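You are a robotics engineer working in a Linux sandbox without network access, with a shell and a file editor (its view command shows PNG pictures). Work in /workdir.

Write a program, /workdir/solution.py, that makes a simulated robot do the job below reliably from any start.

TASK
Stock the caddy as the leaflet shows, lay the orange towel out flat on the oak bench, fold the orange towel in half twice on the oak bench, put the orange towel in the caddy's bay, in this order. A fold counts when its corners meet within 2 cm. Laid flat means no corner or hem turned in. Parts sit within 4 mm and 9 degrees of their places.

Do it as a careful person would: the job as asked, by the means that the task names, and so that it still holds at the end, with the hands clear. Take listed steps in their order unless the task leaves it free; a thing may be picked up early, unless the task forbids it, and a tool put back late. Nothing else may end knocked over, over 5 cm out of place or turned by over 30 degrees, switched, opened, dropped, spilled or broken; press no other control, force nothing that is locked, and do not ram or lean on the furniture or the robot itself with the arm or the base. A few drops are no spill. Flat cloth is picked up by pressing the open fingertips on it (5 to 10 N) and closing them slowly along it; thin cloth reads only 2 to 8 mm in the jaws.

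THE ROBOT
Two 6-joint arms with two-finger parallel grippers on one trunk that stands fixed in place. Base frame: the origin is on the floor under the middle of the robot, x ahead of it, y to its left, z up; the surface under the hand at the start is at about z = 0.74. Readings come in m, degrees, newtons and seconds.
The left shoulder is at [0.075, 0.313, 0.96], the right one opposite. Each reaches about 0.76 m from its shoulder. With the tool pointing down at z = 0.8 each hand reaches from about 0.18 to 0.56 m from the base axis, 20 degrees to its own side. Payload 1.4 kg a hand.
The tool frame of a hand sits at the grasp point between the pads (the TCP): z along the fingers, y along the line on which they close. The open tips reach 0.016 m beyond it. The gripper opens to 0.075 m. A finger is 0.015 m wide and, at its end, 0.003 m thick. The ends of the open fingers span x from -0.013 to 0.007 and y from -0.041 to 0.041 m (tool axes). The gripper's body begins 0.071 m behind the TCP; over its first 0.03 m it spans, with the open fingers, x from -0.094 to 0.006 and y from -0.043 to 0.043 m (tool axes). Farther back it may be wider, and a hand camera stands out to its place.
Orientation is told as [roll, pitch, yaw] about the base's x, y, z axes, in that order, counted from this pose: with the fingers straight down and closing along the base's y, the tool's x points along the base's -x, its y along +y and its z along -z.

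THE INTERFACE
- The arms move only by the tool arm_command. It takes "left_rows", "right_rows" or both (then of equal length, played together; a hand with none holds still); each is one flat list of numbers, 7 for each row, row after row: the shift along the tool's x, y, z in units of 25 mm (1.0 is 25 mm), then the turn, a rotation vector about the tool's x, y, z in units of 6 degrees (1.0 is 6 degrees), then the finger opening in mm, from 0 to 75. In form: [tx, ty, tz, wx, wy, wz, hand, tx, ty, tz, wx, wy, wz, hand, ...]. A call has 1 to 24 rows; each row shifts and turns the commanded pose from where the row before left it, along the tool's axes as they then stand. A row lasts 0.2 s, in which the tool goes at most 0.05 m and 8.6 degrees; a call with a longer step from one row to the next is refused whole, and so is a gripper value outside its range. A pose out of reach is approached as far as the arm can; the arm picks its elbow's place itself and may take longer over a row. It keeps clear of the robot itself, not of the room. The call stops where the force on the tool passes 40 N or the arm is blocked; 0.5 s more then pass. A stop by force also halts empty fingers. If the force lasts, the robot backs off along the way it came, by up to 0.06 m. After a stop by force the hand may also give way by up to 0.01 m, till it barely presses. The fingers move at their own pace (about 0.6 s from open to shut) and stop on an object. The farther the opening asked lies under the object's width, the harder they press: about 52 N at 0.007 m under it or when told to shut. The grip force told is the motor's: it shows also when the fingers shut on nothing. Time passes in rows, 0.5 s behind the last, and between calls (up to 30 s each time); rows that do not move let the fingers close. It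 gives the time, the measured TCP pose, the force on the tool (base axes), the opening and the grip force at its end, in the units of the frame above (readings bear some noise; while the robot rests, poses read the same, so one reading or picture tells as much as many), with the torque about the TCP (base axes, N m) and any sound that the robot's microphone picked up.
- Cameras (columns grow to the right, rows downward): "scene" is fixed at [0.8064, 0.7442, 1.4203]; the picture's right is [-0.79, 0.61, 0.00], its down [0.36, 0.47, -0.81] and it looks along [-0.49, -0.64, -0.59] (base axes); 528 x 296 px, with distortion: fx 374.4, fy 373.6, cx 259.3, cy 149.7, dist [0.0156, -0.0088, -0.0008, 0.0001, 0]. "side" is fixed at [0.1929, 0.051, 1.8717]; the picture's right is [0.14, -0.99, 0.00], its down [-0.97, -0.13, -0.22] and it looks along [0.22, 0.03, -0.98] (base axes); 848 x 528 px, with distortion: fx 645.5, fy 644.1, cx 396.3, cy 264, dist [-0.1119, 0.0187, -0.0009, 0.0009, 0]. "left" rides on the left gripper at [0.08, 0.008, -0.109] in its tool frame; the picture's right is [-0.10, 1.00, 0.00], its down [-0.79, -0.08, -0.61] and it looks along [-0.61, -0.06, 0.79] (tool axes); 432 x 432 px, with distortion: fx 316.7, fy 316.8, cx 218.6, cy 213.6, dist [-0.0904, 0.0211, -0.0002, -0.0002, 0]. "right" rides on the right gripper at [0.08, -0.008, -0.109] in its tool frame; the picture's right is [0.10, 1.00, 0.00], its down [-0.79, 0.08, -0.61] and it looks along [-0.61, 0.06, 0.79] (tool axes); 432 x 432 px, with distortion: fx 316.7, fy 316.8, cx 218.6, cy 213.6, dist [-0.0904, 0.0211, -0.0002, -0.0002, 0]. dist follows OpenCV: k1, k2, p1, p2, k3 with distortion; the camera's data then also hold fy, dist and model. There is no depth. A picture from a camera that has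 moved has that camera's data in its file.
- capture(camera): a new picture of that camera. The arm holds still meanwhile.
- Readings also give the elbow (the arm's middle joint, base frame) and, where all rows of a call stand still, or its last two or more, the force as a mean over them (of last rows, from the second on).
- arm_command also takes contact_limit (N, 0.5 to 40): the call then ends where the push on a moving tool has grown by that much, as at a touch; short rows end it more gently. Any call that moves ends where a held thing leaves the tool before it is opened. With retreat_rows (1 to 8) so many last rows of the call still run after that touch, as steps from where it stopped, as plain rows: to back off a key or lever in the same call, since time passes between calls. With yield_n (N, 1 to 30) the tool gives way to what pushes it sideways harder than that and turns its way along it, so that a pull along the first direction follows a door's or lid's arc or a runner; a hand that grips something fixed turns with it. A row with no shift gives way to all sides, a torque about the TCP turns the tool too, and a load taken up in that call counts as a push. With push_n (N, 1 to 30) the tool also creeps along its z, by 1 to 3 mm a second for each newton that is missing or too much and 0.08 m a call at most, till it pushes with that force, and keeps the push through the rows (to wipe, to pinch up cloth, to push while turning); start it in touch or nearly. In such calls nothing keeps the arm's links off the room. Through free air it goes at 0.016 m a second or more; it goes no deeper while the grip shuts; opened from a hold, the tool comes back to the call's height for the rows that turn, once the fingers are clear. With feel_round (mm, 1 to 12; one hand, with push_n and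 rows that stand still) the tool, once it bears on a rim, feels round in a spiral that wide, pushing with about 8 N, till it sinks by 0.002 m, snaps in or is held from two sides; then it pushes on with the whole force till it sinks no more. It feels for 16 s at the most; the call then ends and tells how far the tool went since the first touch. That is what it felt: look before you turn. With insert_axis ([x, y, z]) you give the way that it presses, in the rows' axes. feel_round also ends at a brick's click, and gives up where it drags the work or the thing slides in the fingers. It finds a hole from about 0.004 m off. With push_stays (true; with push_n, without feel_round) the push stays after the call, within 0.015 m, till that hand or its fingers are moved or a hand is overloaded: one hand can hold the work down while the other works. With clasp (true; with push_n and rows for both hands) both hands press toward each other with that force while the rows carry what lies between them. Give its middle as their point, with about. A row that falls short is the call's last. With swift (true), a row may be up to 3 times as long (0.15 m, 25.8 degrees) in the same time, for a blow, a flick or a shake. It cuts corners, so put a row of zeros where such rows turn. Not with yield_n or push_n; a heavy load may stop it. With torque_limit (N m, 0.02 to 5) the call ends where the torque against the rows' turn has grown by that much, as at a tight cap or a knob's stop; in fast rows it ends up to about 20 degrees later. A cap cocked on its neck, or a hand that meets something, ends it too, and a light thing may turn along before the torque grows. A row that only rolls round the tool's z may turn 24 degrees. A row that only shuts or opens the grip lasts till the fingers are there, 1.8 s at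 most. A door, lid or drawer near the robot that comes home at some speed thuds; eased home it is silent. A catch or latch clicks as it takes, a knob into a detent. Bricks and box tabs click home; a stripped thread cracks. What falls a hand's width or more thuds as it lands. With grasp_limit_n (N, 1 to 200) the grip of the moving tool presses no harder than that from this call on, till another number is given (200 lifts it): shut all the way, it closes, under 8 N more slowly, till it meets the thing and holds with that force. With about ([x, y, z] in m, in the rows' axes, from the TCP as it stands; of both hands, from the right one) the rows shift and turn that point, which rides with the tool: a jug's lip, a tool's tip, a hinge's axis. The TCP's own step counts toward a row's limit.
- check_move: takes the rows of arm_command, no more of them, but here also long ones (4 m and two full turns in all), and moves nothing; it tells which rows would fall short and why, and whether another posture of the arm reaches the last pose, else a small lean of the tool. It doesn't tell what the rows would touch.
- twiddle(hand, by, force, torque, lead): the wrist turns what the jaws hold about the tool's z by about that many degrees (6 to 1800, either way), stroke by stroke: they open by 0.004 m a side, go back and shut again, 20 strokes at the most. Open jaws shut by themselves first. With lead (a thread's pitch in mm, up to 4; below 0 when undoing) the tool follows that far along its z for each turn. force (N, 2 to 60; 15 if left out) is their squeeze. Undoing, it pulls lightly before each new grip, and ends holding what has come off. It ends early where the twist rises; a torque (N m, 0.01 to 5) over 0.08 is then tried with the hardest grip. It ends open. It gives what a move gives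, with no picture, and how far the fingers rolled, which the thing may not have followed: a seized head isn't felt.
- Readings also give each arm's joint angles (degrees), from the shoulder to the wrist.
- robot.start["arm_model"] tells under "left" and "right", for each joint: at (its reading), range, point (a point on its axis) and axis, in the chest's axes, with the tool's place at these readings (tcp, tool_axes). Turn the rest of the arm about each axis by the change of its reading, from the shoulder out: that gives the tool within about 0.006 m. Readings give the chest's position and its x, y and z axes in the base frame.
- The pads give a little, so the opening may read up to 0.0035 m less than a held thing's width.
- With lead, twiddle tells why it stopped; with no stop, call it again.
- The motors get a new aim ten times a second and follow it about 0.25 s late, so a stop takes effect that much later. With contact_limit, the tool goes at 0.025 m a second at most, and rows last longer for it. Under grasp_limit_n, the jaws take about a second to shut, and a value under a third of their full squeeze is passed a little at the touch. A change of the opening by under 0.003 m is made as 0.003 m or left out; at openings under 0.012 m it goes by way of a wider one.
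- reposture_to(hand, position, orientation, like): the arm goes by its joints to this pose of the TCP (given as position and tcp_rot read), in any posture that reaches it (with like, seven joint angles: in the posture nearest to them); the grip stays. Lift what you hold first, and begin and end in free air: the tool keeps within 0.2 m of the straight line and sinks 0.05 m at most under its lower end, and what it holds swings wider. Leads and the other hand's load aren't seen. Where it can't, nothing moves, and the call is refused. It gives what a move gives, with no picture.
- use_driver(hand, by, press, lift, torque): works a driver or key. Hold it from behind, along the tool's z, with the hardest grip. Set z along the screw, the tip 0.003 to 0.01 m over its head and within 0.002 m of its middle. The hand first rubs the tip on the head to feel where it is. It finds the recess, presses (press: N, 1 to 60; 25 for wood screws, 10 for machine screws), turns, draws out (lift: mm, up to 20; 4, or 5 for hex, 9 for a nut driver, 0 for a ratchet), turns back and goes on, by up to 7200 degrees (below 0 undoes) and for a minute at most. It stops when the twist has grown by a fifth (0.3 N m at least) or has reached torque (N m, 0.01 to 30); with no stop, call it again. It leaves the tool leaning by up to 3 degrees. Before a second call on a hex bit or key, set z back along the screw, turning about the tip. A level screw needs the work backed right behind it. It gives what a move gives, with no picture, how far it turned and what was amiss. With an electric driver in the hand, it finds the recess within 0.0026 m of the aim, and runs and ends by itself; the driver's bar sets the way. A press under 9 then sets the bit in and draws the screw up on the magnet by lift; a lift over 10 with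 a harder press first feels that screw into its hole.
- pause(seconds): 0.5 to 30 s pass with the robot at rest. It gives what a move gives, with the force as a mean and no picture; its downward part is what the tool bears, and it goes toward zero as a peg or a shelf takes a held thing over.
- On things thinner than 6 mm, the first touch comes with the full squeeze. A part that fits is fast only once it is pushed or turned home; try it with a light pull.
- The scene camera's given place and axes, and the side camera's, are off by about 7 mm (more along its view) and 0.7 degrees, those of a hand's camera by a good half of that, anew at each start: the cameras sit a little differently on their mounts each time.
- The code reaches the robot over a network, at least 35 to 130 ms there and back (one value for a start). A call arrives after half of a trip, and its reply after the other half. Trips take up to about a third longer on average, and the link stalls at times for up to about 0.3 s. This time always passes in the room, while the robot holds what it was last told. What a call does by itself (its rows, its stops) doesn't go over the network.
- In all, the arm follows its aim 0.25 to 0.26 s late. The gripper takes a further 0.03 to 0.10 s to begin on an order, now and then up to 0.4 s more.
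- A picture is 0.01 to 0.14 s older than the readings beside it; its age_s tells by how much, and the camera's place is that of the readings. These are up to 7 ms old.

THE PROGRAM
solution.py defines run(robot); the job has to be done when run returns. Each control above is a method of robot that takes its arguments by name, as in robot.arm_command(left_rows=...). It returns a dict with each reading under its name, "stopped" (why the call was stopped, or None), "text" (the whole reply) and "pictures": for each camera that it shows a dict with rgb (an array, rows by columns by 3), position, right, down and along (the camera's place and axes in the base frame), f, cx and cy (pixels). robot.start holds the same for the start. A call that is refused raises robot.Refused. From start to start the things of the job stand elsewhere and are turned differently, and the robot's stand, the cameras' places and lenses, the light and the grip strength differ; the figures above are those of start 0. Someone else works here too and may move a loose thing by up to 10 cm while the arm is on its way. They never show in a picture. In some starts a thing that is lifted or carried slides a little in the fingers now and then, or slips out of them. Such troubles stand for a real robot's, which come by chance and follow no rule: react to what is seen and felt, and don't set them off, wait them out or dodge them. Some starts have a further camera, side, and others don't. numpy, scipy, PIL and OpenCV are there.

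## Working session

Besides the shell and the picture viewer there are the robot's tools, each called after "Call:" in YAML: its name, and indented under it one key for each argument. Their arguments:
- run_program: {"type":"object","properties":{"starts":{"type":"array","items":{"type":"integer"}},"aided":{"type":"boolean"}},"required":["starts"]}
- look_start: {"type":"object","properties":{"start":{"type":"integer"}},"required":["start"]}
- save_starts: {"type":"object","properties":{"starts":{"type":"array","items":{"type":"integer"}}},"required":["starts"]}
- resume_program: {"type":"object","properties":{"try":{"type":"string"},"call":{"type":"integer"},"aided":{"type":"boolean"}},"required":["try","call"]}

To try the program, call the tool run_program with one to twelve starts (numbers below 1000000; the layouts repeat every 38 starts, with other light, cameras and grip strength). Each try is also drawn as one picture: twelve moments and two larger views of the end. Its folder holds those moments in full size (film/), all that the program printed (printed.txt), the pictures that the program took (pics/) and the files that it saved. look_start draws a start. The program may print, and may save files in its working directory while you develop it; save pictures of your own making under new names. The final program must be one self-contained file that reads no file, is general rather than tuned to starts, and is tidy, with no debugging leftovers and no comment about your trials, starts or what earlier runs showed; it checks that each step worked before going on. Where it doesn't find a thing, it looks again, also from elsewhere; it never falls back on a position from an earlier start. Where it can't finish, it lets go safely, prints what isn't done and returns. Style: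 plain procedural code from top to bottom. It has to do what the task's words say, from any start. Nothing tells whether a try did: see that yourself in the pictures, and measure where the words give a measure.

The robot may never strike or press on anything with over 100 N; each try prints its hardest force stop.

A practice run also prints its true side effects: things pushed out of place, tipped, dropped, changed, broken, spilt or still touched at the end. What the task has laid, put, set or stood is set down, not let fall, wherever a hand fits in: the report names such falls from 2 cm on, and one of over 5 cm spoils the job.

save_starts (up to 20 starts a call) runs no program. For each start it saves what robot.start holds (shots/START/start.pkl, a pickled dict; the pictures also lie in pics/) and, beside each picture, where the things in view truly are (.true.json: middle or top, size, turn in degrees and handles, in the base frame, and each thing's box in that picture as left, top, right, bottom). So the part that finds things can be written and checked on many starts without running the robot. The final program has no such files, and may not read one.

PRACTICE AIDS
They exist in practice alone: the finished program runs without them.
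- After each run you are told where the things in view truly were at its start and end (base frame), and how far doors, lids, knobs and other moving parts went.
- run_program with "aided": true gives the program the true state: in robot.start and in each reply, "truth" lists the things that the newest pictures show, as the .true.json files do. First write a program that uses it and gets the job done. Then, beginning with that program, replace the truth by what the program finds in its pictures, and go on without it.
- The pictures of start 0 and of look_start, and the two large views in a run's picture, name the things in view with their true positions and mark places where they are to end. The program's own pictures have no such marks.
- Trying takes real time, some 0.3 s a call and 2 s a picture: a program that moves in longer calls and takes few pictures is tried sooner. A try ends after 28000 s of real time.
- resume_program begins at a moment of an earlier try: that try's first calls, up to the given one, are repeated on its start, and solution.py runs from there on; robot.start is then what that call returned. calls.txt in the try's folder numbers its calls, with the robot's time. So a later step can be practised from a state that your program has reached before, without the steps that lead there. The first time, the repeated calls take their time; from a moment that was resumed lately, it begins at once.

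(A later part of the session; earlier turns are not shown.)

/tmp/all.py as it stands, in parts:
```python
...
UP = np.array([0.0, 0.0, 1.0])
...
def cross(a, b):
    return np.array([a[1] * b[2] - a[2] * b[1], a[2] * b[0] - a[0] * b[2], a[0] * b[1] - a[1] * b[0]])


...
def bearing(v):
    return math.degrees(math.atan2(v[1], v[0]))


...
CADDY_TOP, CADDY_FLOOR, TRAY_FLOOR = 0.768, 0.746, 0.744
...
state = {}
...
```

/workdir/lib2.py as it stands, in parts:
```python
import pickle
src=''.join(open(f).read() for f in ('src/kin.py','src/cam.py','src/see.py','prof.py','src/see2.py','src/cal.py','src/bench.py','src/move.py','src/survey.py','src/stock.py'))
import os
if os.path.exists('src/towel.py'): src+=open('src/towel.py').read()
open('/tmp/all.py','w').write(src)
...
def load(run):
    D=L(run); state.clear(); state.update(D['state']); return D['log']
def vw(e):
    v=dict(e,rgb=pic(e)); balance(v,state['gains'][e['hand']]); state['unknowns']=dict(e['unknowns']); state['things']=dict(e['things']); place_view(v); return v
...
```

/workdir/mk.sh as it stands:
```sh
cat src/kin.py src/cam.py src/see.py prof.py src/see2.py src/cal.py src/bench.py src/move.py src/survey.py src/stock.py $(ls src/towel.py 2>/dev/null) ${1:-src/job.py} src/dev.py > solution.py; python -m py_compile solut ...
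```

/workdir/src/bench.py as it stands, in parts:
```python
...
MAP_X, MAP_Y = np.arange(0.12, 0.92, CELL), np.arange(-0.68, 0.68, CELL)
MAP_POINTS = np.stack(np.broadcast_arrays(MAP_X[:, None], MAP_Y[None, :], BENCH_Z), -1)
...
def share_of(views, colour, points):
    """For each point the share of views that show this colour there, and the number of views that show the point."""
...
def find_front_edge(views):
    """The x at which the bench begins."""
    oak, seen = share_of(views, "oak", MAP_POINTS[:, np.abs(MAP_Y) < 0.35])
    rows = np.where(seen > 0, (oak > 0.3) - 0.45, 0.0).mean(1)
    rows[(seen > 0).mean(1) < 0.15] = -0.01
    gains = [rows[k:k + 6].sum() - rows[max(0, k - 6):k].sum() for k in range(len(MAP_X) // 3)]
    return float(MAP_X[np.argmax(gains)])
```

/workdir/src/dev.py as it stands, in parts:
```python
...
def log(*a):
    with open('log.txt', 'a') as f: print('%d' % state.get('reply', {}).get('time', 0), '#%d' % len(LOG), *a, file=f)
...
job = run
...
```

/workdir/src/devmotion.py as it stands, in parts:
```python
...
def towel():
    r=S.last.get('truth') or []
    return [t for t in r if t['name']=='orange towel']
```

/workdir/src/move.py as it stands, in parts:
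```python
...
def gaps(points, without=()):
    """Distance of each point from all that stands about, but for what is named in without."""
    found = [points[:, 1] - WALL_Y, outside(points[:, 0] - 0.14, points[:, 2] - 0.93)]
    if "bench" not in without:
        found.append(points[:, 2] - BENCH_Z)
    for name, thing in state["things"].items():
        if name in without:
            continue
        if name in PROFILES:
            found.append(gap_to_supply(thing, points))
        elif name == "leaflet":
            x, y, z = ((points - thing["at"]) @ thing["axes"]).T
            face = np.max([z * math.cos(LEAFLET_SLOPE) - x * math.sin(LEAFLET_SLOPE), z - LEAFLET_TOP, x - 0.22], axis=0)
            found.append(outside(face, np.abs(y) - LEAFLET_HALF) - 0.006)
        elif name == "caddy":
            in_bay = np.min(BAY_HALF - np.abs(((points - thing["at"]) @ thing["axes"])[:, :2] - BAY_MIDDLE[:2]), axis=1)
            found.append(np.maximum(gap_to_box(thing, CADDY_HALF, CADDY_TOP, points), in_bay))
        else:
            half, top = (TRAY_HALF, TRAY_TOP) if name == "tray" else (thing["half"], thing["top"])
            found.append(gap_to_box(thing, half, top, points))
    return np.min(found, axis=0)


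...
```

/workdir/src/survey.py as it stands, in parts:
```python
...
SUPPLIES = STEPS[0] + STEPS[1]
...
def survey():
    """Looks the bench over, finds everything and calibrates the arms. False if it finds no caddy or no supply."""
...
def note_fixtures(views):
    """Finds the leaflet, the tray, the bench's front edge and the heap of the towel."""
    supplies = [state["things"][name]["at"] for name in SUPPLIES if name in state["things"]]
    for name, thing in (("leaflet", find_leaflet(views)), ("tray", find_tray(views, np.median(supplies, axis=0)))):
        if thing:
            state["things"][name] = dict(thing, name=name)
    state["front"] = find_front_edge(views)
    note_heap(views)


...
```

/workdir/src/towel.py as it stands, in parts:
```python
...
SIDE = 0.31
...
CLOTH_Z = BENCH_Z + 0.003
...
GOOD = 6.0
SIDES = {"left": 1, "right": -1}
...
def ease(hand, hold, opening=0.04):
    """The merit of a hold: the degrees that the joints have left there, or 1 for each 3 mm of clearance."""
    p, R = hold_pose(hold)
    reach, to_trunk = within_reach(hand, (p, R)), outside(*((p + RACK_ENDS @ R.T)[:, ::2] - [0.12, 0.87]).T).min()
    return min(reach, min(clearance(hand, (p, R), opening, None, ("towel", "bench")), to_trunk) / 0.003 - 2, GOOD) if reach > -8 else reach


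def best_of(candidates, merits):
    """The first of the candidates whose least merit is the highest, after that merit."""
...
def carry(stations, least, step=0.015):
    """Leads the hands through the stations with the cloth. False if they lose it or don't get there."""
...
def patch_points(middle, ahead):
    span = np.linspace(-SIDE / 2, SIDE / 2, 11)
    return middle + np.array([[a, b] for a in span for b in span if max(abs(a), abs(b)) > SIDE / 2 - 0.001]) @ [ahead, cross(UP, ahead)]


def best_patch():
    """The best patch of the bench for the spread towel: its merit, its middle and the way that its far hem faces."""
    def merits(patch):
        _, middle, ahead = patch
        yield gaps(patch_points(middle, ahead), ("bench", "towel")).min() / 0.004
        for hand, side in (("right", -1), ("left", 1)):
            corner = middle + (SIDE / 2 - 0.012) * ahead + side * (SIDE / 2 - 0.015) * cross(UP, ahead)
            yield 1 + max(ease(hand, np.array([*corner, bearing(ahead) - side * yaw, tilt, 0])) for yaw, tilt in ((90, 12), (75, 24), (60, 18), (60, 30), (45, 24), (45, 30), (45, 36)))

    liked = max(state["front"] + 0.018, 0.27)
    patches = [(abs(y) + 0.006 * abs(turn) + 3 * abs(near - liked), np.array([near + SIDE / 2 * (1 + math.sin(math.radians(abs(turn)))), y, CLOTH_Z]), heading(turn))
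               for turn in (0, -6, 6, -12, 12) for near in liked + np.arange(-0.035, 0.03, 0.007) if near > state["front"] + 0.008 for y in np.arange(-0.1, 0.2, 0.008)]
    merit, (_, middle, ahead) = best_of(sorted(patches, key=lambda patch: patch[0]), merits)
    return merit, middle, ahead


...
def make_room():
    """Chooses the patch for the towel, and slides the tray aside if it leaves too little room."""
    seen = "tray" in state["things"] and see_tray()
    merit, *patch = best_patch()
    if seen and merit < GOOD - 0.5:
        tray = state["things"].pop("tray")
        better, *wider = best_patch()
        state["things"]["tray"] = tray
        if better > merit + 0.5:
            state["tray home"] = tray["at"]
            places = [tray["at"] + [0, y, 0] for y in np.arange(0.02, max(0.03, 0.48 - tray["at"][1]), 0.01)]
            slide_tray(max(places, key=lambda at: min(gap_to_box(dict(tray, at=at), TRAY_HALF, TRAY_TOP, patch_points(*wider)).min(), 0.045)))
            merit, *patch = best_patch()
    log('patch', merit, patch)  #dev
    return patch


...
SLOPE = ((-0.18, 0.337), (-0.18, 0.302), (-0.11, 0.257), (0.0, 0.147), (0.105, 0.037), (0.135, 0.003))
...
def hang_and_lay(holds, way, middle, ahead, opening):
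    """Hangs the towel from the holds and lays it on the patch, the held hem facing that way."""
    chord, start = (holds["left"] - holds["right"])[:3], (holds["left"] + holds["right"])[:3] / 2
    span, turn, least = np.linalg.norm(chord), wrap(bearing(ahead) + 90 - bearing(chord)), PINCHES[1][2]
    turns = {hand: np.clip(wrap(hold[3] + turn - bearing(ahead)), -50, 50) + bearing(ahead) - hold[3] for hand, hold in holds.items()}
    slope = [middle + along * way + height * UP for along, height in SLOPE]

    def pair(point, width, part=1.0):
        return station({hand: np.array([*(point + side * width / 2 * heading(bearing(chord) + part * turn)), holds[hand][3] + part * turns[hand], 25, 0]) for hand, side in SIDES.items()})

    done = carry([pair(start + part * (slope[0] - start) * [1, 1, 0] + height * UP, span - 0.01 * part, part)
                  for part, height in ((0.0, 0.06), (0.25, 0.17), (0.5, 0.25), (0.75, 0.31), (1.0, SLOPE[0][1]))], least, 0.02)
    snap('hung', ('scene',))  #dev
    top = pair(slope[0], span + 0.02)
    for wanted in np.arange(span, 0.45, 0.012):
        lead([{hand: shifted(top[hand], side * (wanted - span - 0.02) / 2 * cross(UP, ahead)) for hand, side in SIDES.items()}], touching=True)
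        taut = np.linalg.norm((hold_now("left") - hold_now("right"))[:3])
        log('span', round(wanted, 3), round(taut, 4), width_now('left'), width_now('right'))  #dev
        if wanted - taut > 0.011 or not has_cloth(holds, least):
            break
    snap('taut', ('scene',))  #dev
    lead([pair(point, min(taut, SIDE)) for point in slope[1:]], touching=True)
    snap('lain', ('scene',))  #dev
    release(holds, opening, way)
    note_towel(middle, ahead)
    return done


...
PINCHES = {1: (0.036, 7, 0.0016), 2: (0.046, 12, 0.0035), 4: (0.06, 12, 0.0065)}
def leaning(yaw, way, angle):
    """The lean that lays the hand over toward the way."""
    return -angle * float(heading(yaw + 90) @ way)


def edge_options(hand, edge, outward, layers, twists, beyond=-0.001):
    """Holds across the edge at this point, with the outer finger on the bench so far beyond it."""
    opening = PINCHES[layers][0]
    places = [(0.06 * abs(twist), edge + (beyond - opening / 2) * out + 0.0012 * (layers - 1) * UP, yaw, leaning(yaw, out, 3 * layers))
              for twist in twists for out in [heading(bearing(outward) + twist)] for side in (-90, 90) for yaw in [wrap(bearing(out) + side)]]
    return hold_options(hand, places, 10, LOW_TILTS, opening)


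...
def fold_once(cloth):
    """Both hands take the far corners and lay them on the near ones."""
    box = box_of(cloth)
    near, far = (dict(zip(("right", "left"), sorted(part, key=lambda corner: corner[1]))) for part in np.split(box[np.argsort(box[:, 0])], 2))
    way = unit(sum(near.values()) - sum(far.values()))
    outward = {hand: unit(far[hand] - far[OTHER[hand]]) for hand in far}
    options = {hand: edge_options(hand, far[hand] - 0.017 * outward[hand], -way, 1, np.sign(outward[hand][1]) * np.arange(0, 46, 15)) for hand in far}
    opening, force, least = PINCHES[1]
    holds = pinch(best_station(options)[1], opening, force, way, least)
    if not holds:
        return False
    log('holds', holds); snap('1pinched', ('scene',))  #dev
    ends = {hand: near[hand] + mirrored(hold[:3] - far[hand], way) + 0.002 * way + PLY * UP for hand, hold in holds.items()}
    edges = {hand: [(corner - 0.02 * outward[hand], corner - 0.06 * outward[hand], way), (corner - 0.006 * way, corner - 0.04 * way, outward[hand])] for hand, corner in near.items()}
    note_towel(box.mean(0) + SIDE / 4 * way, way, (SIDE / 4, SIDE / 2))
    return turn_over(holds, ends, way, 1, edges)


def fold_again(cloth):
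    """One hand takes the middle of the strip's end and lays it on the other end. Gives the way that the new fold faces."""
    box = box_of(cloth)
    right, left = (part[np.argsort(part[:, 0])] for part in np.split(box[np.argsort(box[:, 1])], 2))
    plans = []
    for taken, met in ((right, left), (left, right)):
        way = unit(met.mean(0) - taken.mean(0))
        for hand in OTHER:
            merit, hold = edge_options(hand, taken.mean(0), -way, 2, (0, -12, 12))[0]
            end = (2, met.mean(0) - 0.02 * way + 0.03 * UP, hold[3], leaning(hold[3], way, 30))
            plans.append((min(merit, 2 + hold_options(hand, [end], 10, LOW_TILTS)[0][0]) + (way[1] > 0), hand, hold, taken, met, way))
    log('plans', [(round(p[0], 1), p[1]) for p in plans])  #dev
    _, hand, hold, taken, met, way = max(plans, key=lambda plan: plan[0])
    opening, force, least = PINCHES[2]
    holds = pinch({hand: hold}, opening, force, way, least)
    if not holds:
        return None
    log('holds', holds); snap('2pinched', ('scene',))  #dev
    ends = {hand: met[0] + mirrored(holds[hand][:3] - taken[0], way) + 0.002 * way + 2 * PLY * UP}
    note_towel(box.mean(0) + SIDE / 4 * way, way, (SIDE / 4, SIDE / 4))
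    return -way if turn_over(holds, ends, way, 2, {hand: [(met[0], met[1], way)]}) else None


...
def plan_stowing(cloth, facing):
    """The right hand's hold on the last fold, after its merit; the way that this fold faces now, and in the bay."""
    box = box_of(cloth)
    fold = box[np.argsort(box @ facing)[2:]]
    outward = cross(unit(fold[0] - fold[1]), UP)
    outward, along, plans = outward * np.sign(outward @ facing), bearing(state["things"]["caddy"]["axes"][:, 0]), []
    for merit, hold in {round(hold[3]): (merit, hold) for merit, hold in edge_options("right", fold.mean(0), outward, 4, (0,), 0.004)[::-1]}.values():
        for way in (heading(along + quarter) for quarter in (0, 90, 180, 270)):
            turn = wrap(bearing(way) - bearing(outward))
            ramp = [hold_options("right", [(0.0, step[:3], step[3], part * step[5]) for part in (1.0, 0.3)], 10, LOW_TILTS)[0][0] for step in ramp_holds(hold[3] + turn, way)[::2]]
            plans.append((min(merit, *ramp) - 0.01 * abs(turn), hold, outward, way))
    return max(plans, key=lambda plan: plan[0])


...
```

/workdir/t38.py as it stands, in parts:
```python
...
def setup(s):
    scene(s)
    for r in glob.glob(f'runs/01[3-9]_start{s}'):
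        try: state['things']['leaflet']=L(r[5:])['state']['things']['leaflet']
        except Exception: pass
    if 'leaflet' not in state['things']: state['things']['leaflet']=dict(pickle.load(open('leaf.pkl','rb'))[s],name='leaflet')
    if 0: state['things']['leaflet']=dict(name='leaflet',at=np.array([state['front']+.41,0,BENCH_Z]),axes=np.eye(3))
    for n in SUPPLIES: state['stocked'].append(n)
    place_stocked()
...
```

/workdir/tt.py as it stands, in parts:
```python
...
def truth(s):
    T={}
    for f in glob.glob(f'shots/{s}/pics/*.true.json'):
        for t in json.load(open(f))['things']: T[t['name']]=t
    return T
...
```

```bash
cd /workdir && python - <<'P'
s=open('src/towel.py').read()
s=s.replace('yield 1 + max(ease(','yield 3 + max(ease(')
s=s.replace('max(0.03, 0.48 - tray["at"][1])','max(0.03, state["left end"] - 0.06 - tray["at"][1])')
s=s.replace('''    done = carry([pair(start + part * (slope[0] - start) * [1, 1, 0] + height * UP, span - 0.01 * part, part)
                  for part, height in ((0.0, 0.06), (0.25, 0.17), (0.5, 0.25), (0.75, 0.31), (1.0, SLOPE[0][1]))], least, 0.02)
''','''    pivot = np.array([0.42, 0.6 * middle[1], CLOTH_Z])
    done = carry([pair(start + min(1.0, 2 * part) * (pivot - start) + height * UP, span - 0.01 * part, part)
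                  for part, height in ((0.0, 0.06), (0.25, 0.16), (0.5, 0.23), (0.75, 0.28), (1.0, 0.31))] + [pair(slope[0], span - 0.01)], least, 0.02)
''')
open('src/towel.py','w').write(s)
s=open('src/move.py').read()
s=s.replace('CADDY_TOP, points), in_bay))','CADDY_TOP, points), np.minimum(in_bay, points[:, 2] - CADDY_FLOOR)))')
open('src/move.py','w').write(s)
s=open('src/bench.py').read()
s+='''

def find_left_end(views, front):
    """The y up to which the bench is seen to go on."""
    oak, seen = share_of(views, "oak", MAP_POINTS[(MAP_X > front + 0.02) & (MAP_X < front + 0.5)])
    return float(MAP_Y[((oak > 0.5).sum(0) > 0.4 * (seen > 0).sum(0) + 10) | (MAP_Y < 0)].max())
'''
open('src/bench.py','w').write(s)
s=open('src/survey.py').read()
s=s.replace('''    state["front"] = find_front_edge(views)
''','''    state["front"] = find_front_edge(views)
    state["left end"] = find_left_end(views, state["front"])
''')
open('src/survey.py','w').write(s)
s=open('t38.py').read()
s=s.replace("    for n in SUPPLIES: state['stocked']","    state['left end']=tt.truth(s)['oak bench']['top'][1]+.58\n    for n in SUPPLIES: state['stocked']")
open('t38.py','w').write(s)
P
cat > t48.py <<'P'
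exec(open('lib2.py').read())
import tt
for s in (0,2,3,4,8,9,10,12,16,21,35,36):
    D=load(f'013_start{s}'); vs=[vw(e) for e in D[:16]]
    print(s,round(find_left_end(vs,state['front']),3),round(tt.truth(s)['oak bench']['top'][1]+.6,3),end=' | ')
P
(OMP_NUM_THREADS=1 timeout 570 python t44.py 0 4 5 6 9 13 > /tmp/a.txt 2>&1 &  OMP_NUM_THREADS=1 timeout 570 python t44.py 20 22 34 35 37 > /tmp/b.txt 2>&1; python t48.py; wait); echo; cat /tmp/a.txt /tmp/b.txt
```

```text
0 0.624 0.63 | 2 0.572 0.58 | 3 0.592 0.58 | 4 0.644 0.63 | 8 0.544 0.53 | 9 0.484 0.48 | 10 0.588 0.58 | 12 0.64 0.63 | 16 0.584 0.58 | 21 0.584 0.58 | 35 0.588 0.63 | 36 0.528 0.53 | 
 0 f0.22  5s sh 9 r53 (0.425  0.14   0) |5/0 |-1/4 |5/4 |3/0 f1 4/4 f2 -90 6 stow 5 yaw0 way-100 3 25s
 4 f0.32 12s sh14 r49 (0.499  0.13  -6) |5/5 |-20/2 |6/3 |2/-61 f1 -5/4 f2 -95 6 stow 5 yaw-6 way-117 3 39s
 5 f0.27  4s sh19 r52 (0.441  0.16   0) |5/2 |-1/4 |5/4 |3/4 f1 3/6 f2 -90 6 stow 5 yaw0 way-68 3 33s
 6 f0.17  6s sh15 r15 (0.390  0.19   0) |5/-16 |-4/5 |5/4 |3/4 f1 3/4 f2 -90 6 stow 5 yaw0 way-114 -5 32s
 9 f0.32  2s sh13 r50 (0.490  0.03   0) |5/6 |1/3 |6/4 |1/-61 f1 2/6 f2 -90 6 stow 2 yaw0 way-91 4 29s
13 f0.17  3s sh 6 r24 (0.390  0.10   0) |5/-10 |-1/5 |5/4 |3/5 f1 6/3 f2 -90 6 stow 5 yaw0 way-105 2 22s
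20 f0.32  8s sh16 r19 (0.483  0.12   0) |5/6 |-1/2 |6/3 |2/5 f1 -5/4 f2 -90 2 stow 5 yaw0 way-104 4 31s
22 f0.27  4s sh17 r48 (0.441  0.18   0) |5/2 |-18/4 |5/4 |3/2 f1 2/4 f2 -90 6 stow 5 yaw0 way-91 3 31s
34 f0.27  5s sh18 r51 (0.441  0.17   0) |5/2 |-2/4 |5/4 |3/4 f1 3/6 f2 -90 6 stow 5 yaw0 way-102 3 25s
35 f0.27  2s sh 0 r-3 (0.441 -0.04   0) |-7/-6 |3/-1 |2/1 |-11/-16 f1 -7/1 f2 90 -8 stow -29 yaw0 way86 4 23s
37 f0.32  2s sh 8 r50 (0.490  0.02   0) |5/6 |1/3 |6/4 |1/-48 f1 2/6 f2 -90 6 stow -8 yaw0 way-73 2 19s
```

```bash
cd /workdir && python - <<'P'
s=open('src/towel.py').read()
a=s.index('        for hand, side in (("right", -1), ("left", 1)):\n            corner = middle'); b=s.index('    liked = max(')
s=s[:a]+'''        for hand, side in (("right", -1), ("left", 1)):
            holds = [np.array([*(middle + (SIDE / 2 - 0.012) * ahead + side * (SIDE / 2 - inset) * cross(UP, ahead)), bearing(ahead) - side * yaw, tilt, 0])
                     for inset in (0.025, 0.055) for yaw, tilt in ((90, 12), (75, 24), (60, 18), (60, 30), (45, 24), (45, 30), (45, 36))]
            yield best_of(holds, lambda hold: [3 + ease(hand, hold)])[0]

'''+s[b:]
s=s.replace('''def edge_options(hand, edge, outward, layers, twists, beyond=-0.001):
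    """Holds across the edge at this point, with the outer finger on the bench so far beyond it."""
    opening = PINCHES[layers][0]
    places = [(0.06 * abs(twist), edge + (beyond - opening / 2) * out + 0.0012 * (layers - 1) * UP, yaw, leaning(yaw, out, 3 * layers))
              for twist in twists for out''','''def edge_options(hand, points, outward, layers, twists, beyond=-0.001):
    """Holds across the edge at one of these points, the first liked best, with the outer finger on the bench so far beyond it."""
    opening = PINCHES[layers][0]
    places = [(0.06 * abs(twist) + 0.8 * rank, edge + (beyond - opening / 2) * out + 0.0012 * (layers - 1) * UP, yaw, leaning(yaw, out, 3 * layers))
              for rank, edge in enumerate(points) for twist in twists for out''')
s=s.replace('edge_options(hand, far[hand] - 0.017 * outward[hand], -way, 1, np.sign(outward[hand][1]) * np.arange(0, 46, 15)) for hand in far}',
 'edge_options(hand, far[hand] - np.outer((0.02, 0.04, 0.06), outward[hand]), -way, 1, side * np.arange(0, 46, 15)) for hand, side in SIDES.items()}')
s=s.replace('edge_options(hand, taken.mean(0), -way','edge_options(hand, [taken.mean(0)], -way').replace('edge_options("right", fold.mean(0), outward','edge_options("right", [fold.mean(0)], outward')
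s=s.replace('[:45]','[:40]')
open('src/towel.py','w').write(s)
P
(OMP_NUM_THREADS=1 timeout 570 python t44.py 0 4 5 6 9 13 > /tmp/a.txt 2>&1 &  OMP_NUM_THREADS=1 timeout 570 python t44.py 20 22 34 35 37 > /tmp/b.txt 2>&1; wait); cat /tmp/a.txt /tmp/b.txt; sh mk.sh
```

```text
 0 f0.22  5s sh 6 r53 (0.425  0.10   0) |5/3 |0/5 |5/5 |3/4 f1 3/4 f2 -90 6 stow 5 yaw0 way-100 4 33s
 4 f0.32 22s sh13 r47 (0.499  0.12  -6) |5/5 |-4/2 |6/3 |1/-61 f1 -1/4 f2 -95 6 stow 5 yaw-6 way-117 3 48s
 5 f0.27  3s sh14 r52 (0.441  0.12   0) |5/3 |0/4 |5/4 |3/5 f1 2/5 f2 -90 6 stow 5 yaw0 way-68 4 23s
 6 f0.17  7s sh15 r15 (0.390  0.19   0) |5/-16 |-4/5 |5/4 |3/4 f1 3/4 f2 -90 6 stow 5 yaw0 way-114 -5 35s
 9 f0.32  3s sh 9 r52 (0.490 -0.00   0) |5/6 |2/2 |6/4 |1/-2 f1 1/6 f2 -90 6 stow 2 yaw0 way-91 4 30s
13 f0.17  4s sh 6 r24 (0.390  0.10   0) |5/-10 |-1/5 |5/4 |3/5 f1 6/3 f2 -90 6 stow 5 yaw0 way-105 2 31s
20 f0.32 15s sh16 r42 (0.499  0.09  -6) |5/5 |-1/2 |6/4 |0/-62 f1 -3/4 f2 -95 6 stow 5 yaw-6 way-104 4 41s
22 f0.27  3s sh14 r48 (0.441  0.14   0) |5/3 |0/4 |5/4 |3/3 f1 1/5 f2 -90 6 stow 5 yaw0 way-91 3 31s
34 f0.27  4s sh13 r51 (0.441  0.13   0) |5/4 |0/4 |5/4 |3/2 f1 2/5 f2 -90 6 stow 5 yaw0 way-102 4 32s
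35 f0.27  5s sh 0 r-3 (0.441 -0.04   0) |-6/-5 |3/-1 |2/1 |-10/-15 f1 -7/1 f2 90 -8 stow -30 yaw0 way86 4 31s
37 f0.32  2s sh 6 r54 (0.490 -0.00   0) |5/6 |2/2 |6/4 |1/-2 f1 1/6 f2 -90 6 stow -8 yaw0 way-73 2 29s
```

```bash
cd /workdir && python - <<'P'
s=open('src/towel.py').read()
s=s.replace('''        yield gaps(patch_points(middle, ahead), ("bench", "towel")).min() / 0.004
''','''        yield GOOD - 25 * max(0.0, middle[1] - 0.08)
        for without, more in ((("leaflet",), 0.0), ((), 0.008)):
            room = gaps(patch_points(middle, ahead), ("bench", "towel") + without).min() + more
            yield min(room / 0.004, (room - 0.01) / 0.0005)
''')
open('src/towel.py','w').write(s)
P
(OMP_NUM_THREADS=1 timeout 570 python t44.py 6 3 > /tmp/a.txt 2>&1 &  OMP_NUM_THREADS=1 timeout 570 python t44.py 35 > /tmp/b.txt 2>&1; wait); cat /tmp/a.txt /tmp/b.txt; sh mk.sh
```

```text
 6 f0.17  9s sh12 r14 (0.390  0.16   0) |4/-14 |-1/5 |5/4 |3/4 f1 3/3 f2 -90 6 stow 5 yaw0 way-114 -2 35s
 3 f0.17  1s sh 9 r16 (0.397  0.04   0) |5/5 |3/5 |5/5 |3/5 f1 4/3 f2 -90 6 stow 5 yaw0 way-81 4 18s
35 f0.27  8s sh21 r36 (0.466  0.19 -12) |5/5 |-61/-60 |6/4 |2/1 f1 -4/0 f2 -101 6 stow -93 yaw-12 way-94 -25 32s
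```

Call:
run_program:
  starts: [40,43,50,48]
  aided: true

```text
start 40: the program ran to its end; ended at 1881 s after 1294 calls; force stops 0; side effects: none; picture: runs/033_start40/film.png
truly, at the start (base frame, m): grey cleaning caddy middle [0.507, -0.415, 0.754], turned -79.0 degrees; blue screen spray middle [0.488, 0.375, 0.808], turned -86.0 degrees; red air blower middle [0.413, 0.368, 0.808], turned -86.0 degrees; white swab tube middle [0.428, 0.297, 0.787], turned -86.0 degrees; yellow key brush middle [0.512, 0.277, 0.798], turned 142.0 degrees; green gel tub middle [0.318, 0.361, 0.772], turned -86.0 degrees; purple lube bottle middle [0.301, 0.287, 0.786], turned -86.0 degrees; pink keycap puller middle [0.363, 0.292, 0.798], turned -86.0 degrees; orange towel middle [0.391, 0.036, 0.758], its own corners [[0.355, 0.076, 0.743], [0.303, -0.049, 0.748], [0.511, -0.017, 0.743], [0.448, 0.17, 0.744]], 39% lying open; oak bench top [0.607, -0.02, 0.74], turned -90.0 degrees; caddy's bay top [0.45, -0.426, 0.746], turned -79.0 degrees; beige supplies tray middle [0.396, 0.332, 0.746], turned -86.0 degrees; caddy leaflet middle [0.71, -0.037, 0.873], turned -92.0 degrees
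truly, at the end (base frame, m): grey cleaning caddy middle [0.507, -0.415, 0.754], turned -79.0 degrees; blue screen spray middle [0.622, -0.304, 0.81], turned 134.0 degrees; red air blower middle [0.632, -0.365, 0.81], turned -167.0 degrees; white swab tube middle [0.645, -0.427, 0.789], turned 134.0 degrees; yellow key brush middle [0.655, -0.482, 0.8], turned 43.0 degrees; green gel tub middle [0.572, -0.339, 0.774], turned -172.0 degrees; purple lube bottle middle [0.585, -0.412, 0.788], turned -135.0 degrees; pink keycap puller middle [0.596, -0.469, 0.8], turned 174.0 degrees; orange towel middle [0.358, 0.06, 0.753], its own corners [[0.284, 0.146, 0.743], [0.255, -0.019, 0.743], [0.333, 0.16, 0.771], [0.351, 0.155, 0.762]], 33% lying open; oak bench top [0.607, -0.02, 0.74], turned -90.0 degrees; caddy's bay top [0.45, -0.426, 0.746], turned -79.0 degrees; beige supplies tray middle [0.396, 0.332, 0.746], turned -86.0 degrees; light tiles lead middle [0.442, -0.687, 1.012]; light tiles plug middle [0.5, -0.673, 1.0], turned -180.0 degrees
the towel is not folded

start 43: the program ran to its end; ended at 1426 s after 964 calls; force stops 0; side effects: care towel is still touched; picture: runs/033_start43/film.png
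truly, at the start (base frame, m): grey cleaning caddy middle [0.473, -0.293, 0.754], turned 22.0 degrees; blue screen spray middle [0.518, 0.356, 0.808], turned -89.0 degrees; red air blower middle [0.443, 0.353, 0.808], turned -89.0 degrees; white swab tube middle [0.454, 0.281, 0.787], turned -89.0 degrees; yellow key brush middle [0.59, 0.271, 0.794], turned -43.0 degrees; green gel tub middle [0.348, 0.351, 0.772], turned -89.0 degrees; purple lube bottle middle [0.326, 0.279, 0.786], turned -89.0 degrees; pink keycap puller middle [0.389, 0.28, 0.798], turned -89.0 degrees; orange towel middle [0.514, 0.112, 0.758], its own corners [[0.478, 0.151, 0.743], [0.403, 0.051, 0.75], [0.649, 0.05, 0.743], [0.6, 0.24, 0.744]], 38% lying open; oak bench top [0.658, 0.03, 0.74], turned -90.0 degrees; caddy's bay top [0.495, -0.347, 0.746], turned 22.0 degrees; beige supplies tray middle [0.424, 0.318, 0.746], turned -89.0 degrees
truly, at the end (base frame, m): grey cleaning caddy middle [0.473, -0.293, 0.754], turned 22.0 degrees; blue screen spray middle [0.342, -0.203, 0.81], turned -174.0 degrees; red air blower middle [0.4, -0.191, 0.812], turned -142.0 degrees; white swab tube middle [0.457, -0.156, 0.789], turned -160.0 degrees; yellow key brush middle [0.508, -0.137, 0.8], turned -164.0 degrees; green gel tub middle [0.385, -0.248, 0.774], turned 116.0 degrees; purple lube bottle middle [0.454, -0.22, 0.788], turned 101.0 degrees; pink keycap puller middle [0.511, -0.203, 0.801], turned 137.0 degrees; orange towel middle [0.288, -0.385, 0.896], its own corners [[0.199, -0.387, 0.802], [0.228, -0.332, 0.855], [0.228, -0.35, 0.834], [0.237, -0.365, 0.819]], 11% lying open; oak bench top [0.658, 0.03, 0.74], turned -90.0 degrees; caddy's bay top [0.495, -0.347, 0.746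], turned 22.0 degrees; beige supplies tray middle [0.419, 0.316, 0.746], turned -88.0 degrees; light tiles lead middle [0.492, -0.637, 1.012]; light tiles plug middle [0.55, -0.623, 1.0], turned -180.0 degrees
done

start 50: the program ran to its end; ended at 1573 s after 995 calls; force stops 0; side effects: care towel is still touched; picture: runs/033_start50/film.png
truly, at the start (base frame, m): grey cleaning caddy middle [0.472, -0.315, 0.754], turned -90.0 degrees; blue screen spray middle [0.529, 0.396, 0.808], turned -103.0 degrees; red air blower middle [0.456, 0.411, 0.808], turned -103.0 degrees; white swab tube middle [0.449, 0.339, 0.787], turned -103.0 degrees; yellow key brush middle [0.64, 0.346, 0.794], turned 19.0 degrees; green gel tub middle [0.363, 0.432, 0.772], turned -103.0 degrees; purple lube bottle middle [0.325, 0.367, 0.786], turned -103.0 degrees; pink keycap puller middle [0.386, 0.353, 0.798], turned -103.0 degrees; orange towel middle [0.451, 0.13, 0.756], its own corners [[0.409, 0.166, 0.743], [0.388, 0.025, 0.747], [0.578, 0.088, 0.743], [0.524, 0.277, 0.76]], 44% lying open; oak bench top [0.658, 0.03, 0.74], turned -90.0 degrees; caddy's bay top [0.413, -0.316, 0.746], turned -90.0 degrees; beige supplies tray middle [0.429, 0.382, 0.746], turned -103.0 degrees
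truly, at the end (base frame, m): grey cleaning caddy middle [0.472, -0.315, 0.754], turned -90.0 degrees; blue screen spray middle [0.605, -0.227, 0.81], turned -159.0 degrees; red air blower middle [0.603, -0.29, 0.81], turned 65.0 degrees; white swab tube middle [0.605, -0.353, 0.789], turned 85.0 degrees; yellow key brush middle [0.605, -0.408, 0.8], turned -97.0 degrees; green gel tub middle [0.549, -0.252, 0.774], turned 122.0 degrees; purple lube bottle middle [0.549, -0.325, 0.788], turned 93.0 degrees; pink keycap puller middle [0.549, -0.383, 0.8], turned 131.0 degrees; orange towel middle [0.283, -0.384, 0.894], its own corners [[0.213, -0.33, 0.872], [0.212, -0.368, 0.833], [0.22, -0.385, 0.822], [0.208, -0.427, 0.806]], 13% lying open; oak bench top [0.658, 0.03, 0.74], turned -90.0 degrees; caddy's bay top [0.413, -0.315, 0.746], turned -90.0 degrees; beige supplies tray middle [0.429, 0.382, 0.746], turned -103.0 degrees; light tiles lead middle [0.492, -0.637, 1.012]; light tiles plug middle [0.55, -0.623, 1.0], turned -180.0 degrees
done

start 48: the program ran to its end; ended at 1449 s after 949 calls; force stops 0; side effects: none; picture: runs/033_start48/film.png
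truly, at the start (base frame, m): grey cleaning caddy middle [0.499, -0.39, 0.754], turned 2.0 degrees; blue screen spray middle [0.589, 0.33, 0.808], turned -92.0 degrees; red air blower middle [0.514, 0.331, 0.808], turned -92.0 degrees; white swab tube middle [0.521, 0.259, 0.787], turned -92.0 degrees; yellow key brush middle [0.665, 0.284, 0.794], turned 0.0 degrees; green gel tub middle [0.419, 0.335, 0.772], turned -92.0 degrees; purple lube bottle middle [0.393, 0.264, 0.786], turned -92.0 degrees; pink keycap puller middle [0.456, 0.262, 0.798], turned -92.0 degrees; orange towel middle [0.564, 0.062, 0.758], its own corners [[0.528, 0.101, 0.743], [0.453, 0.001, 0.75], [0.699, 0.0, 0.743], [0.65, 0.19, 0.744]], 38% lying open; oak bench top [0.707, -0.02, 0.74], turned -90.0 degrees; caddy's bay top [0.501, -0.448, 0.746], turned 2.0 degrees; beige supplies tray middle [0.493, 0.298, 0.746], turned -92.0 degrees
truly, at the end (base frame, m): grey cleaning caddy middle [0.499, -0.39, 0.754], turned 2.0 degrees; blue screen spray middle [0.408, -0.26, 0.81], turned 180.0 degrees; red air blower middle [0.473, -0.269, 0.812], turned -149.0 degrees; white swab tube middle [0.531, -0.255, 0.789], turned -171.0 degrees; yellow key brush middle [0.588, -0.254, 0.8], turned -113.0 degrees; green gel tub middle [0.431, -0.316, 0.774], turned 93.0 degrees; purple lube bottle middle [0.505, -0.314, 0.788], turned 167.0 degrees; pink keycap puller middle [0.57, -0.313, 0.801], turned -138.0 degrees; orange towel middle [0.501, -0.45, 0.758], its own corners [[0.428, -0.368, 0.762], [0.425, -0.387, 0.766], [0.424, -0.381, 0.749], [0.426, -0.375, 0.754]], 26% lying open; oak bench top [0.707, -0.02, 0.74], turned -90.0 degrees; caddy's bay top [0.501, -0.448, 0.746],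 turned 2.0 degrees; light tiles lead middle [0.542, -0.687, 1.012]; light tiles plug middle [0.6, -0.673, 1.0], turned -180.0 degrees; beige supplies tray middle [0.493, 0.298, 0.746], turned -92.0 degrees
done
```

```bash
cd /workdir && cat > st.sh <<'P'
# towel part of a log, compact
awk '/MARK stocked/{f=1} f' runs/$1/log.txt | grep -v -E " (move|travel|nudge|station|MOVED|span|MARK|holds|edge|down|pressed|closed|caddy) |TOWEL (pinched|hung|taut|lain|over|down|[123][a-z]*) " | sed -E 's/array//g; s/ +/ /g; s/, /,/g; s/\[ /[/g' | cut -c1-${2:-170}
P
grep -h STOCK runs/033_*/log.txt | awk '{printf "%s:%s ", $4, $5}'; echo; sh st.sh 033_start48; sh st.sh 033_start43
```

```text
yellow:True white:True red:True blue:True pink:True purple:True green:True yellow:True white:True red:True blue:True pink:True purple:True green:True yellow:True white:True red:True blue:True pink:True purple:True green:True yellow:True white:True red:True blue:True pink:True purple:True green:True 
639 #93 tray (([0.494,0.297,0.74 ]),-3,0.93) [0.493,0.298,0.746] -92.0
639 #93 patch 6.0 [([0.473,0.004,0.743]),([1.,0.,0.])]
656 #97 TOWEL seen [[528,101,743],[453,1,750],[699,0,743],[650,190,744]] 0.38 0.795 
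656 #97 shape [[0.493,0.0],[0.715,-0.045],[0.644,0.213],[0.468,0.088]] [[91.0,268.0],[227.0,216.0]] [0.003 -0.01 -0.026 -0.007] 0.956
656 #97 pair 9 [0.722 -0.026] [0.651 0.188] -60.5 {'l': [0.645,0.158,6.316,36.0],'r': [0.694,-0.01,30.316,12.0]}
656 #97 pair 11 [0.651 0.188] [0.474 0.096] 2.9 {'l': [0.629,0.162,-44.459,30.0],'r': [0.486,0.08,-20.459,42.0]}
710 #99 PINCH FAILED [0.0039,0.0]
739 #103 TOWEL seen [[536,145,743],[437,58,749],[669,-16,743],[652,202,746]] 0.41 0.789 
739 #103 shape [[0.453,0.08],[0.669,-0.072],[0.698,0.144],[0.549,0.205]] [[158.0,218.0],[264.0,161.0]] [0.005 -0.02 -0.016 -0.027] 0.995
739 #103 pair 9 [0.671 -0.052] [0.655 0.201] 3.9 {'l': [0.641,0.157,-8.476,30.0],'r': [0.639,-0.02,45.524,42.0]}
838 #109 TOWEL seen [[341,166,743],[327,-150,743],[635,-147,758],[648,142,748]] 0.96 0.762 
838 #109 shape [[0.324,-0.155],[0.643,-0.15],[0.651,0.14],[0.337,0.163]] [[318.0,290.0],[319.0,314.0]] [-0.006 0.004 -0.003 -0.004] 1.012
838 #109 pair 0.9 [0.649 0.14 ] [0.341 0.164] 1.3 {'l': [0.623,0.116,-46.478,30.0],'r': [0.363,0.136,-52.478,-12.0]}
935 #115 TOWEL seen [[308,-141,743],[611,-159,743],[604,154,743],[315,152,746]] 0.93 0.763 
935 #115 shape [[0.314,-0.14],[0.611,-0.16],[0.624,0.159],[0.32,0.158]] [[298.0,304.0],[298.0,319.0]] [0.007 -0.004 0.001 -0.004] 1.017
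935 #115 pair 1.0 [0.305 -0.144] [0.61 -0.158] 0.7 {'l': [0.327,-0.116,15.377,18.0],'r': [0.596,-0.13,9.377,24.0]}
935 #115 pair 1.6 [0.624 0.161] [0.315 0.152] 2.8 {'l': [0.592,0.145,-70.254,30.0],'r': [0.341,0.132,-46.254,12.0]}
972 #115 PINCH FAILED [0.0398,0.0402]
998 #119 TOWEL seen [[308,-141,743],[611,-160,743],[622,155,743],[315,152,746]] 0.96 0.761 
998 #119 shape [[0.315,-0.139],[0.617,-0.16],[0.628,0.156],[0.32,0.16]] [[303.0,309.0],[299.0,316.0]] [0.007 -0.007 -0.009 -0.006] 1.012
1094 #129 TOWEL seen [[304,-143,743],[302,-129,753],[319,149,749],[307,152,747]] 0.5 0.761 
1094 #129 shape [[0.307,-0.141],[0.453,-0.15],[0.473,0.169],[0.307,0.152]] [[146.0,166.0],[294.0,320.0]] [0.003 0. -0.011 -0.001] 1.012
1095 #129 shape [[0.307,-0.141],[0.453,-0.15],[0.473,0.169],[0.307,0.152]] [[146.0,166.0],[294.0,320.0]] [0.003 0. -0.011 -0.001] 1.012
1112 #133 TOWEL seen [[304,-143,743],[302,-129,753],[319,149,749],[307,152,747]] 0.5 0.761 
1112 #133 shape [[0.308,-0.144],[0.456,-0.151],[0.476,0.169],[0.308,0.155]] [[148.0,169.0],[299.0,321.0]] [0.003 -0.001 -0.01 -0.001] 1.014
1112 #133 pair 2.2 [0.305 0.153] [0.3 -0.145] 5.6 {'l': [0.321,0.127,-12.811,12.0],'r': [0.32,-0.117,11.189,18.0]}
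1194 #139 TOWEL seen [[617,-147,743],[306,-140,746],[317,153,743],[630,169,743]] 0.98 0.751 
1194 #139 shape [[0.305,-0.136],[0.623,-0.139],[0.632,0.178],[0.33,0.163]] [[300.0,317.0],[318.0,302.0]] [0.002 -0.006 -0.01 -0.007] 1.009
1280 #149 TOWEL seen [[314,-135,750],[314,-146,744],[308,156,743],[308,165,753]] 0.51 0.756 
1280 #149 shape [[0.311,-0.142],[0.467,-0.138],[0.458,0.174],[0.309,0.168]] [[156.0,149.0],[310.0,313.0]] [-0.002 -0.003 -0.002 -0.001] 1.019
1281 #149 shape [[0.311,-0.142],[0.467,-0.138],[0.458,0.174],[0.309,0.168]] [[156.0,149.0],[310.0,313.0]] [-0.002 -0.003 -0.002 -0.001] 1.019
1281 #149 plans [(6.2,'left'),(-92.0,'right'),(-93.0,'left'),(5.0,'right')]
1307 #150 PINCH FAILED [0.0]
1327 #154 TOWEL seen [[319,-144,750],[318,-151,743],[308,155,743],[309,164,753]] 0.52 0.756 
1327 #154 shape [[0.313,-0.143],[0.465,-0.141],[0.454,0.172],[0.308,0.164]] [[152.0,147.0],[307.0,314.0]] [-0.001 -0. 0. -0.002] 1.021
1327 #154 plans [(6.2,'left'),(-92.0,'right'),(-93.0,'left'),(5.0,'right')]
1390 #161 TOWEL seen [[308,171,756],[303,155,761],[309,151,743],[310,161,748]] 0.28 0.779 
1390 #161 shape [[0.308,0.003],[0.459,0.011],[0.461,0.173],[0.302,0.171]] [[151.0,158.0],[168.0,162.0]] [-0.003 -0.002 -0.005 -0.005] 1.019
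1391 #161 shape [[0.308,0.003],[0.459,0.011],[0.461,0.173],[0.302,0.171]] [[151.0,158.0],[168.0,162.0]] [-0.003 -0.002 -0.005 -0.005] 1.019
1394 #162 stow 5.104600441858455 [0.38213352 0.03286543 0.7566 3.14318595 12. 12. ] [0.03633283 -0.99933974 0. ]
1448 #168 TOWEL end [[428,-368,762],[425,-387,766],[424,-381,749],[426,-375,754]] 0.26 0.783 
1448 #168 END real 2986 cpu 118
642 #91 tray (([0.421,0.316,0.74 ]),2,0.94) [0.424,0.318,0.746] -89.0
652 #91 tray held 0.0024 [1.1,0.1,1.1]
663 #95 tray (([0.423,0.39 ,0.74 ]),2,0.85) [0.425,0.394,0.746] -88.0
663 #95 patch 5.299999999999995 [([0.422,0.108,0.743]),([1.,0.,0.])]
683 #99 TOWEL seen [[478,151,743],[403,51,750],[649,50,743],[600,240,744]] 0.38 0.795 
683 #99 shape [[0.396,0.064],[0.669,0.014],[0.606,0.213],[0.484,0.215]] [[175.0,209.0],[277.0,121.0]] [-0.01 0.003 0.006 -0.017] 0.995
683 #99 pair 9 [0.669 0.007] [0.606 0.239] -61.0 {'l': [0.596,0.209,3.186,24.0],'r': [0.645,0.037,27.186,12.0]}
683 #99 pair 11 [0.606 0.239] [0.428 0.149] 2.9 {'l': [0.578,0.223,-75.139,30.0],'r': [0.444,0.131,-6.139,42.0]}
742 #101 PINCH FAILED [0.0038,0.0]
768 #105 TOWEL seen [[415,158,743],[403,9,748],[649,50,743],[596,256,745]] 0.49 0.787 
768 #105 shape [[0.401,0.021],[0.664,0.019],[0.618,0.233],[0.43,0.202]] [[183.0,219.0],[263.0,190.0]] [0.004 -0. -0.011 -0.02 ] 1.055
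768 #105 pair 9 [0.663 0.015] [0.598 0.256] -29.5 {'l': [0.596,0.21,18.317,24.0],'r': [0.629,0.045,42.317,42.0]}
768 #105 pair 11 [0.598 0.256] [0.395 0.15 ] 3.3 {'l': [0.562,0.23,-74.477,18.0],'r': [0.425,0.13,-5.477,36.0]}
868 #111 TOWEL seen [[235,8,738],[527,-48,743],[535,218,743],[291,235,745]] 0.81 0.773 
868 #111 shape [[0.222,-0.017],[0.528,-0.048],[0.58,0.272],[0.314,0.225]] [[307.0,270.0],[259.0,324.0]] [-0.014 -0.001 -0.035 -0.003] 0.965
868 #111 pair 2.4 [0.232 -0.008] [0.529 -0.048] 2.9 {'l': [0.503,-0.032,-94.567,36.0],'r': [0.26,0.012,-55.567,0.0]}
915 #113 PINCH FAILED [0.0,0.0]
942 #117 TOWEL seen [[246,15,729],[529,-54,743],[535,218,743],[293,240,744]] 0.83 0.773 
942 #117 shape [[0.212,-0.016],[0.529,-0.059],[0.564,0.262],[0.301,0.225]] [[257.0,323.0],[320.0,266.0]] [-0.027 -0.005 -0.023 0.008] 0.973
942 #117 pair 2.6 [0.231 0.001] [0.53 -0.055] 3.1 {'l': [0.269,0.007,52.464,12.0],'r': [0.498,-0.019,46.464,12.0]}
1026 #123 TOWEL seen [[243,244,754],[250,-37,743],[532,-51,743],[547,264,750]] 0.9 0.765 
1026 #123 shape [[0.239,-0.038],[0.54,-0.05],[0.554,0.268],[0.272,0.248]] [[301.0,283.0],[288.0,319.0]] [-0.01 -0.006 -0.006 0.013] 1.008
1026 #123 pair 2.9 [0.552 0.264] [0.246 0.261] 0.1 {'l': [0.522,0.25,-101.263,12.0],'r': [0.274,0.245,57.737,30.0]}
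1026 #123 pair 3.1 [0.533 -0.051] [0.552 0.264] 5.6 {'l': [0.536,0.234,-15.393,12.0],'r': [0.521,-0.021,8.607,18.0]}
1113 #129 TOWEL seen [[267,275,743],[269,-40,746],[585,-41,743],[575,265,746]] 1.0 0.749 
1113 #129 shape [[0.269,-0.041],[0.586,-0.04],[0.579,0.264],[0.266,0.279]] [[319.0,305.0],[317.0,314.0]] [-0.004 0.002 -0.003 -0.009] 1.008
1158 #131 PINCH FAILED [0.0,0.0]
1184 #135 TOWEL seen [[285,274,743],[283,-40,747],[597,-36,743],[594,264,745]] 0.99 0.749 
1184 #135 shape [[0.359,-0.02],[0.598,-0.058],[0.589,0.263],[0.291,0.265]] [[242.0,298.0],[293.0,321.0]] [0.023 -0.022 -0.005 -0.016] 0.997
1185 #135 shape [[0.359,-0.02],[0.598,-0.058],[0.589,0.263],[0.291,0.265]] [[242.0,298.0],[293.0,321.0]] [0.023 -0.022 -0.005 -0.016] 0.997
1201 #139 TOWEL seen [[285,274,743],[283,-40,747],[597,-36,743],[594,264,745]] 0.99 0.749 
1201 #139 shape [[0.284,-0.041],[0.601,-0.044],[0.594,0.265],[0.282,0.275]] [[316.0,309.0],[317.0,312.0]] [-0.002 -0.007 -0.004 -0.007] 1.007
1292 #149 TOWEL seen [[289,275,743],[290,-37,747],[295,-22,752],[288,260,760]] 0.53 0.765 
1292 #149 shape [[0.292,-0.036],[0.452,-0.041],[0.439,0.277],[0.286,0.273]] [[160.0,154.0],[308.0,318.0]] [-0.003 -0.004 0.003 -0.006] 1.017
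1293 #149 shape [[0.292,-0.036],[0.452,-0.041],[0.439,0.277],[0.286,0.273]] [[160.0,154.0],[308.0,318.0]] [-0.003 -0.004 0.003 -0.006] 1.017
1293 #149 plans [(6.9,'left'),(-92.0,'right'),(5.2,'left'),(-93.0,'right')]
1347 #156 TOWEL seen [[289,267,743],[283,251,761],[294,266,755],[286,254,748]] 0.27 0.782 
1347 #156 shape [[0.286,0.107],[0.451,0.118],[0.451,0.285],[0.287,0.267]] [[160.0,168.0],[165.0,165.0]] [-0.006 -0.006 -0.002 -0.008] 1.017
1348 #156 shape [[0.286,0.107],[0.451,0.118],[0.451,0.285],[0.287,0.267]] [[160.0,168.0],[165.0,165.0]] [-0.006 -0.006 -0.002 -0.008] 1.017
1350 #157 stow 4.928709501846492 [0.36699318 0.13842275 0.7566 3.58337514 12. 12. ] [0.37838173 -0.92564965 0. ]
1400 #163 TOWEL end [[352,-369,772],[371,-297,827],[374,-315,804],[382,-327,790]] 0.11 0.943 
1407 #165 tray (([0.429,0.393,0.74 ]),2,0.9) [0.425,0.394,0.746] -88.0
1413 #165 tray held 0.0024 [-1.9,-1.5,1.1]
1424 #169 tray (([0.416,0.313,0.74 ]),2,0.91) [0.419,0.316,0.746] -88.0
1426 #169 END real 2901 cpu 112
```

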